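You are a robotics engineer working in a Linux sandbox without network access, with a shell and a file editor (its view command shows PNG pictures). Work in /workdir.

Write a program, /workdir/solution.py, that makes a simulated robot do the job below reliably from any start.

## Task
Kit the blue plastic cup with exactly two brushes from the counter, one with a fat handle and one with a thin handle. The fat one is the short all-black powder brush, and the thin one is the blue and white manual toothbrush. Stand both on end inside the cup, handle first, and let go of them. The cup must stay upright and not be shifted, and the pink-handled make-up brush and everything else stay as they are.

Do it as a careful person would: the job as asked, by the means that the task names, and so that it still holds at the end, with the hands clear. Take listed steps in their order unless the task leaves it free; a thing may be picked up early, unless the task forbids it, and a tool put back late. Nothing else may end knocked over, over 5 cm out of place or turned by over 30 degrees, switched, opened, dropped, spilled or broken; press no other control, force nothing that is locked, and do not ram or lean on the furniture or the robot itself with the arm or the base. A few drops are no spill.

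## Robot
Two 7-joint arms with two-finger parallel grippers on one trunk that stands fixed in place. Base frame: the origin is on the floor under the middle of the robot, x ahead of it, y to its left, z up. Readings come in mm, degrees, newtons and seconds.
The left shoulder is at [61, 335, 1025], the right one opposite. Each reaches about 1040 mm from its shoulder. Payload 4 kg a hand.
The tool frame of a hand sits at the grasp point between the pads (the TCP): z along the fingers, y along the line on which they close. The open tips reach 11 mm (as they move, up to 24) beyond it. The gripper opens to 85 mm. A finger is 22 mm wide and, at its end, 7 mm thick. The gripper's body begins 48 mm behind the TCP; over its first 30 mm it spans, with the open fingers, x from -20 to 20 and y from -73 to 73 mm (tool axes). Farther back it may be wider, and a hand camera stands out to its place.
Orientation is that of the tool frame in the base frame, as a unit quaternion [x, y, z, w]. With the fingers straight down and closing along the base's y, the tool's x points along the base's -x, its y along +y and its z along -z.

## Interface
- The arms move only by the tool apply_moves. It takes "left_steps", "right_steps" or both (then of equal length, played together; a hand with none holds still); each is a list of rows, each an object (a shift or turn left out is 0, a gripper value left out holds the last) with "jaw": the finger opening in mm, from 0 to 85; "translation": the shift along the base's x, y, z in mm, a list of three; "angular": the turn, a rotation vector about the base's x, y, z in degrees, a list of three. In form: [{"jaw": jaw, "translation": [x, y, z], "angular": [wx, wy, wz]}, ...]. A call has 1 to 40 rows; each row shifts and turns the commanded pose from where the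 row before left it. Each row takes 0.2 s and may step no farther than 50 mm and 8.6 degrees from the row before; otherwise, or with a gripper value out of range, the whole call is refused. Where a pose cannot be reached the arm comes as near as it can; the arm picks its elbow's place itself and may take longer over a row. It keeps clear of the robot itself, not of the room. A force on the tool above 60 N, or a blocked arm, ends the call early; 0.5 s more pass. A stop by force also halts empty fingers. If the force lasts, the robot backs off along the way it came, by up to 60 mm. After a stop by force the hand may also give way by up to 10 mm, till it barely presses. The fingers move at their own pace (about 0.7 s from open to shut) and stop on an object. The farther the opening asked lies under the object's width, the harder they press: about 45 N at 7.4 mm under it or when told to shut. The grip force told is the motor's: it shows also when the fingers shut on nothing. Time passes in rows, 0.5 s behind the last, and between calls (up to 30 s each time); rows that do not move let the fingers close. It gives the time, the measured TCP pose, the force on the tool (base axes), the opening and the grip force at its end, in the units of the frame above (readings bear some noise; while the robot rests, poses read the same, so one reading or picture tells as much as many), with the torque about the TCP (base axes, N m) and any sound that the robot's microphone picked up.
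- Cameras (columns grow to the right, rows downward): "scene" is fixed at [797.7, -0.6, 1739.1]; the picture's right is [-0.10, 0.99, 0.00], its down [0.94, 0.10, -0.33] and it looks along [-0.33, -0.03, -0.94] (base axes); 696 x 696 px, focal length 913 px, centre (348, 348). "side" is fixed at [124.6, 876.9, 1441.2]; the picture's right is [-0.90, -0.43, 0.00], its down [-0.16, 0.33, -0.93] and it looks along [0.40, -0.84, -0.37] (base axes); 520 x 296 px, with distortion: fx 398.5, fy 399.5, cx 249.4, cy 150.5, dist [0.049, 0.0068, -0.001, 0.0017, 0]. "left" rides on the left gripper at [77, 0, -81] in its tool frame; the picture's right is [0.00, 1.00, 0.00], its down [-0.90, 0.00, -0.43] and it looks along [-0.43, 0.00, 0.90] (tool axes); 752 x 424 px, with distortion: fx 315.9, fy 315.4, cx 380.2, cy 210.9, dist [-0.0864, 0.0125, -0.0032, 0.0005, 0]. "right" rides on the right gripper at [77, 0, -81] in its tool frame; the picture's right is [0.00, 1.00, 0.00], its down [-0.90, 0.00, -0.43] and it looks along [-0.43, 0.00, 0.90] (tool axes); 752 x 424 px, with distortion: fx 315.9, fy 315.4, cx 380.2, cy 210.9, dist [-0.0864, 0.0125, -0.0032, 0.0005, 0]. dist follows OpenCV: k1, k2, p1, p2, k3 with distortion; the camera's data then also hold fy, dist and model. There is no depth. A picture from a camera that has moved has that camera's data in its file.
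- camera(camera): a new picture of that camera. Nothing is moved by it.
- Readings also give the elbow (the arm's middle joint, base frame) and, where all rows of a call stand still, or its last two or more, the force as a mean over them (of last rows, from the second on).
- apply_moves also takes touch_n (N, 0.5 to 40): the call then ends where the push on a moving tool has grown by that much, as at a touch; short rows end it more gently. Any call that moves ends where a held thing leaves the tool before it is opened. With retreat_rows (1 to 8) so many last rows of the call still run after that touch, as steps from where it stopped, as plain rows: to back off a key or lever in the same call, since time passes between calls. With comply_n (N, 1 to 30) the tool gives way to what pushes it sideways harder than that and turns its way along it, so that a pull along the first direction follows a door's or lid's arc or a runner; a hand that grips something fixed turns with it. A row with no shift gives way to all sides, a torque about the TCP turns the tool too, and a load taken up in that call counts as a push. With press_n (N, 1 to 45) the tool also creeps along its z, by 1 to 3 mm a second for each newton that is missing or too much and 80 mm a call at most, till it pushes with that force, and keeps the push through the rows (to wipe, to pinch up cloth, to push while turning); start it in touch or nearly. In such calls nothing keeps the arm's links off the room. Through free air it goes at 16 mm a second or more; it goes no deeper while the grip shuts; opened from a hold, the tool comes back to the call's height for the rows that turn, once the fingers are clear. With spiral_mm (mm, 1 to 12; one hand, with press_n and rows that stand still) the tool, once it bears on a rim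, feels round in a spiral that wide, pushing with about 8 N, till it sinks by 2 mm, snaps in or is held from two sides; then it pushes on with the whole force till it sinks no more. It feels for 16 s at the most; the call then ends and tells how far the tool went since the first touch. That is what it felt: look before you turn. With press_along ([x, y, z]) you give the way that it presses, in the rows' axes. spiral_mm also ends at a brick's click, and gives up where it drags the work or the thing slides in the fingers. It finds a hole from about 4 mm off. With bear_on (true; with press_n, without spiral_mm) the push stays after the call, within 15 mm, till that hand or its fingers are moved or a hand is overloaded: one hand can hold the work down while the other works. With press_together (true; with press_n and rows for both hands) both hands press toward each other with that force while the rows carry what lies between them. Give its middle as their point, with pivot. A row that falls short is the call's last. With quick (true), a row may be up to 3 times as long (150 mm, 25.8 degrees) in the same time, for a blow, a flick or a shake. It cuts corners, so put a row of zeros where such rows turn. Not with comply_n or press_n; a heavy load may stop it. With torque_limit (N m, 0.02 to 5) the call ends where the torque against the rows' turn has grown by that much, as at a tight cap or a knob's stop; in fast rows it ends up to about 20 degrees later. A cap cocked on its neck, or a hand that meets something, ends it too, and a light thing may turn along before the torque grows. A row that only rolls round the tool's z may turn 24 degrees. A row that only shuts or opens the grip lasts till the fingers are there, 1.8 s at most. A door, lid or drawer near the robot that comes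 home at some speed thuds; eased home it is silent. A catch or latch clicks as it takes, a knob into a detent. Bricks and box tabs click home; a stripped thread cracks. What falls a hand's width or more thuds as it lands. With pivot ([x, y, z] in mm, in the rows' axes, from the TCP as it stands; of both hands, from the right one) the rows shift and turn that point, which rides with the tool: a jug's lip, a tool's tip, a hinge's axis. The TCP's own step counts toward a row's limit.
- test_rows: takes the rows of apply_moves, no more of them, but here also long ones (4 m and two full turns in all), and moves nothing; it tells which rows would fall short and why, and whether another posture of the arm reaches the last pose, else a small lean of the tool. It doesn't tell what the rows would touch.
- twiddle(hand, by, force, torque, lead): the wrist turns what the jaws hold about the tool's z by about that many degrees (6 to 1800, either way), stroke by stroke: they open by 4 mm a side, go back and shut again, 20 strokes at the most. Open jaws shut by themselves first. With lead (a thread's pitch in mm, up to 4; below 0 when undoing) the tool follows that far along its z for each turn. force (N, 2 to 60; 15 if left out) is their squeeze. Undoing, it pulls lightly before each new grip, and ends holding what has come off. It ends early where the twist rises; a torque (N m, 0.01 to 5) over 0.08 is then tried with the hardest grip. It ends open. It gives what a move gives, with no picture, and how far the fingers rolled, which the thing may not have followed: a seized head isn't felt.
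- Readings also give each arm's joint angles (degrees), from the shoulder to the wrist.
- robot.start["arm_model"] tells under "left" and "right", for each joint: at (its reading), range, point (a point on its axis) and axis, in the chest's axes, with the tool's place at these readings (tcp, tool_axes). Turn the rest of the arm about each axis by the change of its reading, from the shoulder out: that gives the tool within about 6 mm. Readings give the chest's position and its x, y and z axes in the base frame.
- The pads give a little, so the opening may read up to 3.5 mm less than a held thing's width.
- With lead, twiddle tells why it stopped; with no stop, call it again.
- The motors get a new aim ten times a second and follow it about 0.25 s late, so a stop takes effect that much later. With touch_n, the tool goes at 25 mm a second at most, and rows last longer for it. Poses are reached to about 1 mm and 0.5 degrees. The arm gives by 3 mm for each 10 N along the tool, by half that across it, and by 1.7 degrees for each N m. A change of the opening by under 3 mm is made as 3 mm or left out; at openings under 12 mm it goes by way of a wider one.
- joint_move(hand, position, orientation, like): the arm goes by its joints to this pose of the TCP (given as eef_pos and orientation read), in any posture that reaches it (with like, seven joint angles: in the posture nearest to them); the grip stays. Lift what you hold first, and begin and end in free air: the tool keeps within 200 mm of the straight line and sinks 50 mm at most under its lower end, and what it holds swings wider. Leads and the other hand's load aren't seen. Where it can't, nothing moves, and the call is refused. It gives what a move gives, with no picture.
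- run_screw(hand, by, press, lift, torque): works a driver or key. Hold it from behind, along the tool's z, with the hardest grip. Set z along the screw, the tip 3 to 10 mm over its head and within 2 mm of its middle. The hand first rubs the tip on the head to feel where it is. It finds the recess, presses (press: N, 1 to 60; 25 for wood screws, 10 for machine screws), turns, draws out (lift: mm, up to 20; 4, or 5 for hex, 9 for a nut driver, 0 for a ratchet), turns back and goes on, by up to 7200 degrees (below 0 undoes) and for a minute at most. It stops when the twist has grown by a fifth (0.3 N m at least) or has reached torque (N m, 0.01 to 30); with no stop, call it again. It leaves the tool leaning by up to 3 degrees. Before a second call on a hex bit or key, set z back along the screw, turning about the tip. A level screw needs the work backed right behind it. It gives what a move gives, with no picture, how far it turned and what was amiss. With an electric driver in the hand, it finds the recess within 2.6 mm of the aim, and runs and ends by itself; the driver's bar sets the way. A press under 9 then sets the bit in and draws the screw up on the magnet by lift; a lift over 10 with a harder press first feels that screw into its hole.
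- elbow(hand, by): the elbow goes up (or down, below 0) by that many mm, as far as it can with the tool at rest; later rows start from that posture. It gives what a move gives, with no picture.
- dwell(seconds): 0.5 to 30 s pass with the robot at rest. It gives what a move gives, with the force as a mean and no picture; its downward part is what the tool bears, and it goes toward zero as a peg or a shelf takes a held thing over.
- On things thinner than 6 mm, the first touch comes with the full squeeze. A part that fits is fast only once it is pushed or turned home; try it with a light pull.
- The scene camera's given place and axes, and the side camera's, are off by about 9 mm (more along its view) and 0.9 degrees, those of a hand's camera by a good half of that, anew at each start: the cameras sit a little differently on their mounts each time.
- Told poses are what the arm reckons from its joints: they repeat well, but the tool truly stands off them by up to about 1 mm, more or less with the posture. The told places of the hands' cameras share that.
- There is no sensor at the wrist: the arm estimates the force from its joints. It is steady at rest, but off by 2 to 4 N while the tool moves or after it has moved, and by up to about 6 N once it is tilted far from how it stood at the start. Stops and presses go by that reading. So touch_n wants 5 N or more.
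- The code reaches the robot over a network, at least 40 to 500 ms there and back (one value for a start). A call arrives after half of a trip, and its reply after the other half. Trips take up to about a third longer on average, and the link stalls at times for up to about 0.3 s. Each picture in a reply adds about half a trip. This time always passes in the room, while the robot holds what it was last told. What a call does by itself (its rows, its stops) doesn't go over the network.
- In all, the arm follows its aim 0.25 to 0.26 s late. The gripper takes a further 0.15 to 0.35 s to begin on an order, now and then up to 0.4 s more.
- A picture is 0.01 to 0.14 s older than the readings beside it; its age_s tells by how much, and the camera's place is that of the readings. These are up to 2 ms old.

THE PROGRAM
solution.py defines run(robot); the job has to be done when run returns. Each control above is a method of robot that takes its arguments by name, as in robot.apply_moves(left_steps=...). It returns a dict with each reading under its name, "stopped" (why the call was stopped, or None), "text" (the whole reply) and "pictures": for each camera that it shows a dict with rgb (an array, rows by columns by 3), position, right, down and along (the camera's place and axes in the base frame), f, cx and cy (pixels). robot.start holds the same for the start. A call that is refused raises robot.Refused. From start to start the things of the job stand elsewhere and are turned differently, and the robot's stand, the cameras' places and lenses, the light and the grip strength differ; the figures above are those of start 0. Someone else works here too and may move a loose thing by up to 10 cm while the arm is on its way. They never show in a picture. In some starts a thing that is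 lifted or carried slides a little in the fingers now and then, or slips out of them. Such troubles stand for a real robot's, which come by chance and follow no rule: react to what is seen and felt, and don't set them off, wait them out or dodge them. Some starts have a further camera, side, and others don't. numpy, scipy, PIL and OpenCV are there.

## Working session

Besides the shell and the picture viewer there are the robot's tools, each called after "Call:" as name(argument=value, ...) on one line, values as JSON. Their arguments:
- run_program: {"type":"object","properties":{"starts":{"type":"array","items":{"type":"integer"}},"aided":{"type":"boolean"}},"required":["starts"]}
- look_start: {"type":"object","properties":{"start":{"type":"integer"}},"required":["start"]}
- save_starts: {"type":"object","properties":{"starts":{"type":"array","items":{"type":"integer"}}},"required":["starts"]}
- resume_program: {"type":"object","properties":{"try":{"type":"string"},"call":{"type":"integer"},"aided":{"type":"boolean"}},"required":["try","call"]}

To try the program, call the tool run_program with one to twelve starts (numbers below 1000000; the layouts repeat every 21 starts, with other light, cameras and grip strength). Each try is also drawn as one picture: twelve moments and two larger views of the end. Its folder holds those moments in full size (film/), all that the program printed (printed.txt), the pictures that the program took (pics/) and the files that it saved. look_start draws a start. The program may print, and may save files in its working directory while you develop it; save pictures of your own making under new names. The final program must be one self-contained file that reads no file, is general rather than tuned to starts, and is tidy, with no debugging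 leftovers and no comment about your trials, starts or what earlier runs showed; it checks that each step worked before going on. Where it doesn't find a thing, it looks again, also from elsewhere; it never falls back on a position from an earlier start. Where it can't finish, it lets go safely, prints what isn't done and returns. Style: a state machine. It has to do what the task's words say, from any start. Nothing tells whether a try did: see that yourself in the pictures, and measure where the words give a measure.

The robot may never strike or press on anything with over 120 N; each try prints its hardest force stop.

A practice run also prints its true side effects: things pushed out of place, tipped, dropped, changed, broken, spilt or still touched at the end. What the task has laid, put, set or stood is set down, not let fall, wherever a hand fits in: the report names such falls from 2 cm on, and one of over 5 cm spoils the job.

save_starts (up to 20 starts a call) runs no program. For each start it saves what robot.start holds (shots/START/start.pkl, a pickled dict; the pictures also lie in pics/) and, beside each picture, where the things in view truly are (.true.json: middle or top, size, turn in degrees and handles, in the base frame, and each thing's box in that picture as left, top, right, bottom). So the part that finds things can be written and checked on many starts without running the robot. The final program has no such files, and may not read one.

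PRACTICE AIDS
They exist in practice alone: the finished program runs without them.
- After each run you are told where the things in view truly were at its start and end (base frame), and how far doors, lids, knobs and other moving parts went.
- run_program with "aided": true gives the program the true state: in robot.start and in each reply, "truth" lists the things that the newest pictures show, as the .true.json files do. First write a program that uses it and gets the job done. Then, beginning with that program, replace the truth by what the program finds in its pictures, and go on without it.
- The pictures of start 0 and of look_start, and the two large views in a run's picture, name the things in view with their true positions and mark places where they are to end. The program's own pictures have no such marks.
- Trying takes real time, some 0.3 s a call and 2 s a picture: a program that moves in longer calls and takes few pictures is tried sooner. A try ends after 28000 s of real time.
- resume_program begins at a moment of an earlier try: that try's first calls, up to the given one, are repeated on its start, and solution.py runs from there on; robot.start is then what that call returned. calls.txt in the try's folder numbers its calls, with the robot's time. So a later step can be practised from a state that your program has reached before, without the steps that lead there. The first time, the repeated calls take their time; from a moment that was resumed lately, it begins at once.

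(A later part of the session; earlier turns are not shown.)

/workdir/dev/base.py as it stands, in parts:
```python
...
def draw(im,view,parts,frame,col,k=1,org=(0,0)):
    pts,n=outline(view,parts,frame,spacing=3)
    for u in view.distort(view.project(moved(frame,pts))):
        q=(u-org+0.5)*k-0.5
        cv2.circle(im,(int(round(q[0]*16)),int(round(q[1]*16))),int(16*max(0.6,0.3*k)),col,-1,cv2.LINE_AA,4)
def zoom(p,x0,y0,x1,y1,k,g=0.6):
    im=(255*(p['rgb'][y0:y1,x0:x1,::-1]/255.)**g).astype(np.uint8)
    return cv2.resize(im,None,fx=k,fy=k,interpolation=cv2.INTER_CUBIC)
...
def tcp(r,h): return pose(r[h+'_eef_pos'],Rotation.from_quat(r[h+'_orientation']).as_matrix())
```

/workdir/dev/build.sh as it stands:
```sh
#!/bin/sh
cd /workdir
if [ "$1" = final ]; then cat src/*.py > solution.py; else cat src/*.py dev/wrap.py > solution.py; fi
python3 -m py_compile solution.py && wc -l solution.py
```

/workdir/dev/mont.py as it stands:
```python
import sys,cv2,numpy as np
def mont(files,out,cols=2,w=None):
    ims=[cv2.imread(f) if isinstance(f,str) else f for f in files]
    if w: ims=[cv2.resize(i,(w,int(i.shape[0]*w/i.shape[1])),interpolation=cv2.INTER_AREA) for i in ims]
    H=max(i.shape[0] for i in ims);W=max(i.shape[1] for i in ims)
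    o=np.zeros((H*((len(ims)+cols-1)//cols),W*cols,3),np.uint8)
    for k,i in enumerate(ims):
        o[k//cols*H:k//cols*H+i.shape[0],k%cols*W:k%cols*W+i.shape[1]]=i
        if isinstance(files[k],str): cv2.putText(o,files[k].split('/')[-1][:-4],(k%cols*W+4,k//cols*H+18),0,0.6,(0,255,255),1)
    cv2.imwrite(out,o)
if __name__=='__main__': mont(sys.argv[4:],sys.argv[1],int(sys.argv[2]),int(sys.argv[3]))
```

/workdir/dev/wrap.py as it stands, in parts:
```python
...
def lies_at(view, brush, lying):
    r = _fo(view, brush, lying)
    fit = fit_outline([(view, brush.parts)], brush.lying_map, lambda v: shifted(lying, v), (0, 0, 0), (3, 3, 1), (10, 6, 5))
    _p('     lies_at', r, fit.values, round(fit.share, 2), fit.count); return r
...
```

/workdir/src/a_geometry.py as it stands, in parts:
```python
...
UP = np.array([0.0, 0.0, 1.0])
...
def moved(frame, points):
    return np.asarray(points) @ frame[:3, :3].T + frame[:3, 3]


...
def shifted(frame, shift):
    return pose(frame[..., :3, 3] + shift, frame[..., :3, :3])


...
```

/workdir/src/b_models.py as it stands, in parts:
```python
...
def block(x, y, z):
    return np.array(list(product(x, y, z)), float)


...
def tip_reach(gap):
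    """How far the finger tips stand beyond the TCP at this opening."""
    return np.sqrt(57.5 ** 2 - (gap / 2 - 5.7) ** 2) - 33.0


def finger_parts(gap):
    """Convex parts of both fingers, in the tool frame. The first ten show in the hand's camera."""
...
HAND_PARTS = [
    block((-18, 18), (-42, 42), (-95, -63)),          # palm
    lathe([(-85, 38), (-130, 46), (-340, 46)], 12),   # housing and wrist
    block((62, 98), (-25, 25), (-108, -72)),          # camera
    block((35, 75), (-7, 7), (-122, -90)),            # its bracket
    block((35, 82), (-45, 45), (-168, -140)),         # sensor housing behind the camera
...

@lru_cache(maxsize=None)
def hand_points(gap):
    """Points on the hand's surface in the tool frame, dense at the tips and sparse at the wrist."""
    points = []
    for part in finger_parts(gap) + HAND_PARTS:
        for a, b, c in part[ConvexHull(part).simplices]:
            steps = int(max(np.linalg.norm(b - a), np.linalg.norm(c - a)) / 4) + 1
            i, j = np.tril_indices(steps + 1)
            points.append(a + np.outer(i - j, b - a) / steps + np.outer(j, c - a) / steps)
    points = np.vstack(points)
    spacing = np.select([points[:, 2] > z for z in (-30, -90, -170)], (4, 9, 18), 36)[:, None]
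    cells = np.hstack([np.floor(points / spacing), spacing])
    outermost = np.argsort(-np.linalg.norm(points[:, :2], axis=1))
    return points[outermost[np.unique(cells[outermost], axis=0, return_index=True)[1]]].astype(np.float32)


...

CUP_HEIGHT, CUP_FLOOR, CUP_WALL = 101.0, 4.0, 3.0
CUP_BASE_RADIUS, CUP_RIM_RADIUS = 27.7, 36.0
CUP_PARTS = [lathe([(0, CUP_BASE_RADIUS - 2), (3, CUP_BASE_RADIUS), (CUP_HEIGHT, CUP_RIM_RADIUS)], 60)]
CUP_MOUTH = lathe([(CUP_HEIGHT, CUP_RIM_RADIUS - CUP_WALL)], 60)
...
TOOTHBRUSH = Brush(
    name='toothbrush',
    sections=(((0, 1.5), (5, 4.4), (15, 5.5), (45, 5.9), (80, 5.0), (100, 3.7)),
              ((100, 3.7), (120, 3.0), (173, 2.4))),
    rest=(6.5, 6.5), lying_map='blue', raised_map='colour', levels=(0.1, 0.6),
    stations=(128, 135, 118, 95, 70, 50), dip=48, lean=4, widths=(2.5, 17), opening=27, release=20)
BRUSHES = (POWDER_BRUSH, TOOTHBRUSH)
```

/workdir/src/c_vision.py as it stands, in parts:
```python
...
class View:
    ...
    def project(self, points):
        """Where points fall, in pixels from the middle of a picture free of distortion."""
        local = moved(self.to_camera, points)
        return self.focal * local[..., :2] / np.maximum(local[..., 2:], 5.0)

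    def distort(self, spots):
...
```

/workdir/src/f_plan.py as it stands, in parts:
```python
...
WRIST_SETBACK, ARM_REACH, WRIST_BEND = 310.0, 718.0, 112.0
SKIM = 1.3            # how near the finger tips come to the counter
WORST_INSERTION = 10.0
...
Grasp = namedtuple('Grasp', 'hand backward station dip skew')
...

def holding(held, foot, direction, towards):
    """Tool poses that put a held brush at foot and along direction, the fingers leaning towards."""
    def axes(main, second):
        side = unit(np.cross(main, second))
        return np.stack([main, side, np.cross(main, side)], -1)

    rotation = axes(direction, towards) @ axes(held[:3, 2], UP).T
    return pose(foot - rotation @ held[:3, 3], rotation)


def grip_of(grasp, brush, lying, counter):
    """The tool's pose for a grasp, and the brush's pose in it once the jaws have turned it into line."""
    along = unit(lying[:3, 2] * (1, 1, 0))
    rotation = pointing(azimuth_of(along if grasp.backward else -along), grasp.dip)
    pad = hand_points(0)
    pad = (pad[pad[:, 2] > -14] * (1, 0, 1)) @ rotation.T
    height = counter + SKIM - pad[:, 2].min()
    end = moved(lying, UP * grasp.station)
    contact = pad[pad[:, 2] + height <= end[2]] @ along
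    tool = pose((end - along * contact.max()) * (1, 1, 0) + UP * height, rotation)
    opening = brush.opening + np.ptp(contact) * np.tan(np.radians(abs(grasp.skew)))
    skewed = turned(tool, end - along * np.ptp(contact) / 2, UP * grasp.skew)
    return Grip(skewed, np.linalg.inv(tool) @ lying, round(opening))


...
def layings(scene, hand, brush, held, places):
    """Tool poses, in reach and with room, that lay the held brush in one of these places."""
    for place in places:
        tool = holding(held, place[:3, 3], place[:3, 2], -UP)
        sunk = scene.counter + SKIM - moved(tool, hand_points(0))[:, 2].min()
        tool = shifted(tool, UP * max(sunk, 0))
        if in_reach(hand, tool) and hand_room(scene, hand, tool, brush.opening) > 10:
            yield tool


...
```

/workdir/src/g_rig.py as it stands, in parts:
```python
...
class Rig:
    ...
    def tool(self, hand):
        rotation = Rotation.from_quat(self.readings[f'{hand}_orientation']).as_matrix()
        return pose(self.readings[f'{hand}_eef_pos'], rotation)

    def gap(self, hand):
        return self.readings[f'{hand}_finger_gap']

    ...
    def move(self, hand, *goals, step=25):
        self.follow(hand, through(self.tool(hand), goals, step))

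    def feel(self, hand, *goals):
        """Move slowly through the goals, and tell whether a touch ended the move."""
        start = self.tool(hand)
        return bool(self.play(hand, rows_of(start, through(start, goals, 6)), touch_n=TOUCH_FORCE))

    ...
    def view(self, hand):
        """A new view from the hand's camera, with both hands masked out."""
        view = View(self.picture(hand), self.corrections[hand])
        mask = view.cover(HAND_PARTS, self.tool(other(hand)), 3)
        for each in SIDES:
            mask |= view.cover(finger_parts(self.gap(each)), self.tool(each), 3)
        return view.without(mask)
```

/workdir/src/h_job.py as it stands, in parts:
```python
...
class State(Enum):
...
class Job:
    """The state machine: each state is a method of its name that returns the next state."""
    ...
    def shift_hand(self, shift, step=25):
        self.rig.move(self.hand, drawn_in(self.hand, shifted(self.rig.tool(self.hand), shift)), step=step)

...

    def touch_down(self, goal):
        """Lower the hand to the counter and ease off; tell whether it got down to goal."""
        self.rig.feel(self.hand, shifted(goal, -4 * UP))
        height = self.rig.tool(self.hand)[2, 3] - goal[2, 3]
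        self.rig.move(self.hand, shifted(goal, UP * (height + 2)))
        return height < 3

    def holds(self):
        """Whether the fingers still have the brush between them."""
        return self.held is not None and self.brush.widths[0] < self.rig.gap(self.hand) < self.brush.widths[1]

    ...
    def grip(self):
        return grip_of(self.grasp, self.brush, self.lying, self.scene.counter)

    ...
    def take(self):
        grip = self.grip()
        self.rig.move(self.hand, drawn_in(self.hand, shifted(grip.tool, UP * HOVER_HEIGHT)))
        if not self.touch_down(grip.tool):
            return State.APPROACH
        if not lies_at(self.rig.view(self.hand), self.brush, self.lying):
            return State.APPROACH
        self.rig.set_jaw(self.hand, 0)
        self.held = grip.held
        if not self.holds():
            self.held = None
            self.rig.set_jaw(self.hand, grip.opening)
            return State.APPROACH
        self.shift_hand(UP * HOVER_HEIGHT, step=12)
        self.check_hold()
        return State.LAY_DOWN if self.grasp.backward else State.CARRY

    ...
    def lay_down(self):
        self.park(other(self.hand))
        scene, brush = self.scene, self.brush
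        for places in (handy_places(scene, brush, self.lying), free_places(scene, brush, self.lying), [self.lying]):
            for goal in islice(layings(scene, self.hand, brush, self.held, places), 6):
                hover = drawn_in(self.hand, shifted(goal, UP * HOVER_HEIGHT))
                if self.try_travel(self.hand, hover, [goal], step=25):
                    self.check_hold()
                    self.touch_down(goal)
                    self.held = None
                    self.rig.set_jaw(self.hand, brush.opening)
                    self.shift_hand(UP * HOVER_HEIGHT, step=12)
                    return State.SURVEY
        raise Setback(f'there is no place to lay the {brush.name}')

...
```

```bash
cd /workdir; python3 - <<'E'
s=open('src/b_models.py').read()
s=s.replace('''@lru_cache(maxsize=None)
def hand_points(gap):''','''def pad_corners(gap):
    """Both pads as plain blocks, which is how they meet things."""
    return [block((-11, 11), (side * gap / 2, side * (gap / 2 + 7)), (tip_reach(gap) - 37.5, tip_reach(gap)))
            for side in (1, -1)]


@lru_cache(maxsize=None)
def hand_points(gap):''')
s=s.replace("    for part in finger_parts(gap) + HAND_PARTS:","    for part in pad_corners(gap) + finger_parts(gap)[2:] + HAND_PARTS:")
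s=s.replace("    return points[outermost[np.unique(cells[outermost], axis=0, return_index=True)[1]]].astype(np.float32)",
"    kept = outermost[np.unique(cells[outermost], axis=0, return_index=True)[1]]\n    return np.vstack([points[kept], *pad_corners(gap)]).astype(np.float32)")
s=s.replace("101.0, 4.0, 3.0","100.0, 4.0, 3.0").replace("[(0, CUP_BASE_RADIUS - 2), (3, CUP_BASE_RADIUS), (CUP_HEIGHT","[(-1, CUP_BASE_RADIUS - 2), (2, CUP_BASE_RADIUS), (CUP_HEIGHT")
open('src/b_models.py','w').write(s)
s=open('src/f_plan.py').read()
s=s.replace('''    pad = hand_points(0)
    pad = (pad[pad[:, 2] > -14] * (1, 0, 1)) @ rotation.T
''','''    pad = block(np.linspace(-11, 11, 23), [0], tip_reach(brush.widths[0]) - np.arange(38)) @ rotation.T
''')
s=s.replace("SKIM = 1.3 ","SKIM = 1.0 ")
s=s.replace("        sunk = scene.counter + SKIM - moved(tool, hand_points(0))[:, 2].min()","        sunk = scene.counter + SKIM - lowest_point(tool, brush.widths[0])")
s=s.replace('''def holding(''','''def lowest_point(tool, gap):
    return moved(tool, np.vstack(pad_corners(gap)))[:, 2].min()


def holding(''')
open('src/f_plan.py','w').write(s)
s=open('src/h_job.py').read()
a=s.index('    def touch_down'); b=s.index('    def holds')
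s=s[:a]+'''    def touch_down(self, goal):
        """Lower the hand, by way of goal, until it touches; tell how high the finger tips then are."""
        self.rig.feel(self.hand, shifted(goal, -8 * UP))
        return lowest_point(self.rig.tool(self.hand), self.rig.gap(self.hand))

'''+s[b:]
s=s.replace('''        if not self.touch_down(grip.tool):
            return State.APPROACH
        if not lies_at(''','''        touched = self.touch_down(grip.tool)
        error = touched - self.scene.counter
        if abs(error) > 5.5:
            return State.APPROACH
        self.scene.counter, self.lying = touched, shifted(self.lying, UP * error)
        self.rig.move(self.hand, shifted(grip.tool, UP * error))
        if not lies_at(''')
s=s.replace('''                    self.touch_down(goal)
                    self.held = None
''','''                    self.touch_down(goal)
                    self.held = None
                    self.shift_hand(UP * SKIM)
''')
open('src/h_job.py','w').write(s)
s=open('dev/wrap.py').read()
s=s.replace("'touch_down', r,","'touch_down', round(r, 1),")
open('dev/wrap.py','w').write(s)
E
dev/build.sh
```

```text
1392 solution.py
```

Call:
run_program(starts=[13], aided=true)

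```text
start 13: the program ran to its end; ended at 215 s after 156 calls; force stops 0; side effects: none; picture: runs/010_start13/film.png
truly, at the start (base frame, mm): toothbrush middle [697.0, 93.0, 866.0], turned -11.0 degrees; beaker top [774.0, -205.0, 864.0], turned -81.0 degrees; powder brush middle [664.0, -120.0, 872.0], turned -91.0 degrees; plastic cup middle [774.0, -205.0, 910.0], turned -81.0 degrees; makeup brush middle [675.0, -28.0, 876.0], turned 0.0 degrees
truly, at the end (base frame, mm): toothbrush middle [750.0, 81.0, 866.0], turned 49.0 degrees; beaker top [774.0, -205.0, 864.0], turned -81.0 degrees; powder brush middle [783.0, -199.0, 926.0], turned 107.0 degrees
truly, parts that move: top vanity drawer slides from 0 (shut) to 575 (open) mm: 0 at the start, 0 to 0 on the way, 0 at the end; second vanity drawer slides from 0 (shut) to 575 (open) mm: 0 at the start, 0 to 0 on the way, 0 at the end; toothbrush button slides from 0 (shut) to 2 (open) mm: -0 at the start, -0 to -0 on the way, -0 at the end; dryer switch slides from 0 (shut) to 16 (open) mm: -0 at the start, -0 to -0 on the way, -0 at the end; third vanity drawer slides from 0 (shut) to 575 (open) mm: 0 at the start, 0 to 0 on the way, 0 at the end
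The powder brush stands in the cup.
Not done with the toothbrush: too many tries in AIM.
```

```bash
cd /workdir; head -90 runs/010_start13/dev.txt | cut -c1-250
```

```text
SURVEY None t=0.0 pic#0
     cup 0.0 [ 773.7 -205.8  858.6] share 0.95 n 160 err [-0.3 -0.8 -1.4]
     lying True [ 660.3 -121.   870.8] -179.5 err [-3.7 -1.  -1.2] tilt 86.4 true 86 [0.86, 0.35, 0.27, 0.35, 0.2, 0.22, 0.31, 0.28]
PLAN powder brush t=19.2 pic#6
     ('right', False, 87, 40, 0) room 34.2
APPROACH powder brush t=31.8 pic#6
     cup 0.1 [ 773.6 -205.7  858.7] share 0.96 n 64 err [-0.4 -0.7 -1.3]
     lying True [ 659.3 -120.9  870.7] -179.7 err [-4.7 -0.9 -1.3] tilt 86.4 true 86 [0.96, 0.56, 0.36, 0.27, 0.31, 0.3, 0.39, 0.25]
     cup 1.5 [ 772.9 -204.4  858.8] share 0.74 n 87 err [-1.1  0.6 -1.2]
     lying True [ 660.8 -120.4  870.7] -179.6 err [-3.2 -0.4 -1.3] tilt 86.4 true 86 [0.86, 0.37, 0.21, 0.28, 0.21, 0.28, 0.95, 0.28]
TAKE powder brush t=38.5 pic#8
     stopped: stopped in row 11 (right hand): the force on the tool changed by as much as was asked; the commanded pose now lies on the row's line, as far along as the tool got t 43.7
     touch_down 859.9620312929844 [ 0.  -0.5 -0.7] counter 858.6
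     lies_at True [ 0.7 -0.1  0.7] 0.87 132
     gap 18.3 tcp [ 641.1 -120.1  940.3] F [-0.4, 1.0, -0.4] off 
CARRY powder brush t=48.0 pic#9
     way 4.2 az 28 [-7.5 -3.3  4.  11.9  2.5 13.9] q [-22.4, 46.0, -60.8, 68.2, 44.5, 47.7, 174.9]
AIM powder brush t=60.8 pic#9
     cup 1.4 [ 773.9 -203.8  859.7] share 0.76 n 115 err [-0.1  1.2 -0.3]
     held 2.4 [-0.5 -0.3  0.3 -1.6 -0.7  0.4  0.6] share 0.79 n 78 err [0.4 1.  1. ] tilt 3.0 true 3
     way 3.9 az 28 [-7.5 -3.3  4.  11.9  2.5 13.9] q [-22.6, 46.7, -62.6, 67.3, 46.4, 49.6, 175.6]
LOWER powder brush t=62.8 pic#11
     held 2.6 [ 0.3 -0.2 -0.3  1.8 -1.1 -0.   0.7] share 0.93 n 66 err [1.2 1.8 2.3] tilt 6.7 true 7
     gap 18.3 tcp [ 771.9 -204.8  955.8] F [-0.2, 1.0, 0.4] off [-0.1 -0.1  0.8]
RELEASE powder brush t=69.1 pic#13
VERIFY powder brush t=73.8 pic#13
     cup 1.7 [ 772.7 -205.1  860.1] share 0.75 n 184 err [-1.3 -0.1  0.1]
     standing powder brush True [ 5.6 -1.6 17.4 12.7  0.8] share 0.66 n 74 err [3.1 1.7 1.7] tilt 11.0 true 16
SURVEY powder brush t=86.6 pic#16
     cup 1.1 [ 773.8 -205.   859.8] share 0.91 n 126 err [-0.2 -0.  -0.2]
     lying True [698.6  93.6 866.4] 90.2 err [1.6 0.6 0.4] tilt 90.0 true 89 [0.89, 0.48, 0.75, 0.67, 0.32, 0.48, 0.11, 0.12]
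PLAN toothbrush t=92.8 pic#18
     ('left', False, 128, 48, 0) room 72.5
APPROACH toothbrush t=100.0 pic#18
     cup 1.1 [ 774.8 -205.2  859.9] share 1.00 n 41 err [ 0.8 -0.2 -0.1]
     lying True [700.2  92.6 866.5] 90.2 err [ 3.2 -0.4  0.5] tilt 90.0 true 89 [0.29, 0.28, 0.91, 0.51, 0.2, 0.18, 0.2, 0.21]
     cup None [ 774.8 -205.2  859.9]  
     lying True [700.   93.4 866.5] 89.9 err [3.  0.4 0.5] tilt 90.0 true 89 [0.82, 0.43]
TAKE toothbrush t=108.3 pic#20
     stopped: stopped in row 11 (left hand): the force on the tool changed by as much as was asked; the commanded pose now lies on the row's line, as far along as the tool got t 113.6
     touch_down 859.5594747564954 [ 0.5  0.6 -1.7] counter 860.0
     lies_at True [ 0.2 -0.1  0.5] 0.65 123
     gap 6.0 tcp [700.2 137.6 941.1] F [-0.6, 0.4, -1.9] off 
CARRY toothbrush t=117.7 pic#21
     way 0.4 az -55 [-11.8  -7.5   2.    4.1  -5.8   5.7] q [44.5, 50.1, 37.1, 36.0, -53.2, 55.0, -139.2]
AIM toothbrush t=130.7 pic#21
     cup 1.4 [ 773.5 -205.3  859.3] share 0.96 n 75 err [-0.5 -0.3 -0.7]
     held 3.5 [ 0.2  2.  -0.3  0.8 -0.6 -0.   0.7] share 0.62 n 127 err [-3.7 -1.5  0.2] tilt 5.4 true 174
     standing powder brush True [ 4.2  0.6 18.6 12.2  0.2] share 0.59 n 27 err [4.2 1.9 0.3] tilt 10.9 true 16
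     way 0.4 az -55 [-11.8  -7.5   2.    4.1  -5.8   5.7] q [45.1, 48.8, 36.1, 40.0, -54.2, 51.9, -136.4]
LOWER toothbrush t=133.1 pic#23
     held 16.9 [ 0.   9.5 -0.1  4.9 -2.  -0.1  2.7] share 0.68 n 92 err [-5.2 -1.   4.9] tilt 12.7 true 173
     gap 6.0 tcp [ 729.7 -203.1 1138.6] F [0.6, 1.8, -2.4] off [-13.4  -5.5 143. ]
AIM toothbrush t=141.2 pic#25
     cup 0.1 [ 773.6 -205.2  859.2] share 0.95 n 74 err [-0.4 -0.2 -0.8]
     held 17.1 [-0.1 -9.1  0.2 -5.1  1.9 -0.1 -1.5] share 0.58 n 119 err [-2.9 -1.4 -0.8] tilt 5.9 true 173
     standing powder brush True [ 4.6  2.2 18.7 12.6  0.2] share 0.60 n 27 err [4.5 2.8 0.4] tilt 10.4 true 16
     way 0.4 az -55 [-11.8  -7.5   2.    4.1  -5.8   5.7] q [45.6, 47.9, 35.8, 42.4, -54.9, 50.0, -134.7]
LOWER toothbrush t=143.5 pic#27
     held 9.7 [-0.1  3.7  0.1 -3.   0.9  0.2 -0.8] share 0.72 n 82 err [-5.8  1.5 -3.7] tilt 8.0 true 173
     gap 6.0 tcp [ 729.  -202.2 1140.5] F [-0.1, 1.2, -1.8] off [-13.7  -5.3 144.2]
AIM toothbrush t=151.8 pic#29
     cup 0.6 [ 773.2 -205.6  859.3] share 0.97 n 75 err [-0.8 -0.6 -0.7]
     held 13.6 [-0.2 -5.   0.2  7.8 -0.7 -0.3 -0.3] share 0.63 n 128 err [-3.9 -1.7  4.7] tilt 6.8 true 173
     standing powder brush True [ 4.1  2.1 18.6 13.3  0.1] share 0.59 n 26 err [3.8 2.8 0.2] tilt 10.8 true 16
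     way 0.8 az -55 [-11.8  -7.5   2.    4.1  -5.8   5.7] q [45.3, 49.3, 37.0, 39.9, -54.7, 52.3, -137.0]
AIM toothbrush t=154.1 pic#31
     cup 0.7 [ 773.7 -205.2  859.3] share 0.95 n 76 err [-0.3 -0.2 -0.7]
     held 6.1 [ 0.2  0.9 -0.2 -5.4  0.  -0.   0.7] share 0.61 n 123 err [-3.8 -2.  -1.4] tilt 5.4 true 174
     standing powder brush True [ 3.1  1.4 17.5 12.9 -0.1] share 0.60 n 28 err [3.3 2.7 0. ] tilt 10.9 true 16
     way 1.2 az -55 [-11.8  -7.5   2.    4.1  -5.8   5.7] q [45.2, 48.7, 36.6, 40.3, -54.8, 52.0, -135.9]
AIM toothbrush t=156.3 pic#33
     cup 0.2 [ 773.5 -205.3  859.2] share 0.94 n 73 err [-0.5 -0.3 -0.8]
     held 6.7 [-0.2 -1.   0.2  5.8 -0.2  0.4 -0.7] share 0.60 n 122 err [-4.2 -1.3  4.7] tilt 6.5 true 173
     standing powder brush True [-4.9 -0.6 19.5 12.4  0.8] share 0.68 n 30 err [ 1.4  1.6 -0.5] tilt 16.2 true 16
     way 2.5 az -55 [14.1 -6.   2.   1.3 -5.7  6.6] q [44.7, 49.1, 33.9, 43.4, -57.9, 46.8, -131.7]
AIM toothbrush t=159.2 pic#35
     cup 1.7 [ 772.3 -206.4  859.4] share 0.87 n 62 err [-1.7 -1.4 -0.6]
     held 5.7 [-0.2 -0.6  0.2 -5.1  0.5 -0.3  0.2] share 0.64 n 129 err [-3.5 -1.7 -0.8] tilt 8.3 true 172
     standing powder brush True [-1.5  1.  21.8 14.3  0.6] share 0.75 n 33 err [ 2.8  2.2 -0.4] tilt 15.7 true 16
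     way 2.5 az -55 [14.1 -6.   2.   1.3 -5.7  6.6] q [45.2, 49.2, 35.1, 41.9, -56.7, 48.0, -134.3]
AIM toothbrush t=161.4 pic#37
     cup 0.2 [ 772.1 -206.3  859.4] share 0.94 n 61 err [-1.9 -1.3 -0.6]
     held 5.2 [ 0.1  0.1 -0.1  4.8 -0.3  0.1 -0.4] share 0.65 n 137 err [-3.6 -1.8  3.9] tilt 7.9 true 172
     standing powder brush True [ 0.1  1.  21.4 14.3  0.3] share 0.77 n 27 err [ 3.   2.3 -0.3] tilt 14.7 true 16
     way 2.5 az -55 [14.1 -6.   2.   1.3 -5.7  6.6] q [44.9, 49.3, 34.7, 42.2, -57.2, 47.9, -133.9]
AIM toothbrush t=163.6 pic#39
     cup 0.1 [ 772.3 -206.3  859.4] share 0.85 n 60 err [-1.7 -1.3 -0.6]
     held 0.9 [-0.  -0.4 -0.  -0.4  0.1 -0.2 -0. ] share 0.61 n 127 err [-3.9 -1.4  3.9] tilt 7.8 true 172
     standing powder brush True [ 0.3  1.2 21.5 14.2  0.2] share 0.80 n 35 err [ 3.2  2.3 -0.4] tilt 14.5 true 16
```

```bash
cd /workdir; cat > dev/replay.py <<'E'
exec(open('/workdir/dev/base.py').read())
BR={b.name:b for b in BRUSHES}
def load(run):
    L=pickle.load(open(run+'/log.pkl','rb')); P=[e for e in L if e[0]=='picture']
    files=sorted([f for f in glob.glob(run+'/pics/*.png') if not f.split('/')[-1].startswith('000_')],key=lambda f:int(f.split('/')[-1].split('_')[0]))
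    assert len(files)==len(P),(len(files),len(P))
    out=[]
    for f,(_,hand,d) in zip(files,P):
        d=dict(d); d['cam']=hand; d['file']=f; out.append(d)
    return out
def pic_of(d): return dict(d['meta'],rgb=cv2.imread(d['file'])[...,::-1].copy())
class FakeRobot:
    class Refused(Exception): pass
    def __init__(s,d): s.start=d['readings']
def job_at(d):
    j=Job(FakeRobot(d)); j.rig.corrections=d['corrections']; j.scene.cup=d['cup']; j.scene.counter=d['counter']
    j.scene.standing={BR[n]:f for n,f in d['standing'].items()}; j.brush=BR.get(d['brush']); j.held=d['held']; j.lying=d['lying']
    j.grasp=Grasp(d['hand'],False,0,0,0); return j
def view_of(d):
    j=job_at(d); j.rig.picture=lambda h: pic_of(d); return j.rig.view(d['cam'])
def crop(d,v,centre,half,k,overlays=(),g=0.6):
    u=v.distort(v.project(np.array([centre])))[0]; p=pic_of(d)
    x0=int(np.clip(u[0]-half[0],0,752-2*half[0])); y0=int(np.clip(u[1]-half[1],0,424-2*half[1]))
    im=zoom(p,x0,y0,x0+2*half[0],y0+2*half[1],k,g)
    for parts,frame,col in overlays: draw(im,v,parts,frame,col,k,(x0,y0))
    return im
E
cat > dev/t9.py <<'E'
exec(open('/workdir/dev/replay.py').read())
D=load('runs/010_start13'); ims=[]
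for i in (21,22,23,24,15,13):
    d=D[i]; v=view_of(d); n=D[i+2-(i+1)%2] if i>20 else D[16]
    ov=[(BR[b].parts,f,(0,255,255)) for b,f in n['standing'].items()]
    if i>20: ov.append((TOOTHBRUSH.parts,tcp(d['readings'],'left')@n['held'],(0,255,0)))
    ims.append(crop(d,v,d['cup']+UP*(150 if i>20 else 90),(100,150),3,ov))
mont(ims,'view/m.png',3)
E
python3 dev/t9.py
```

```text
(no output)
```

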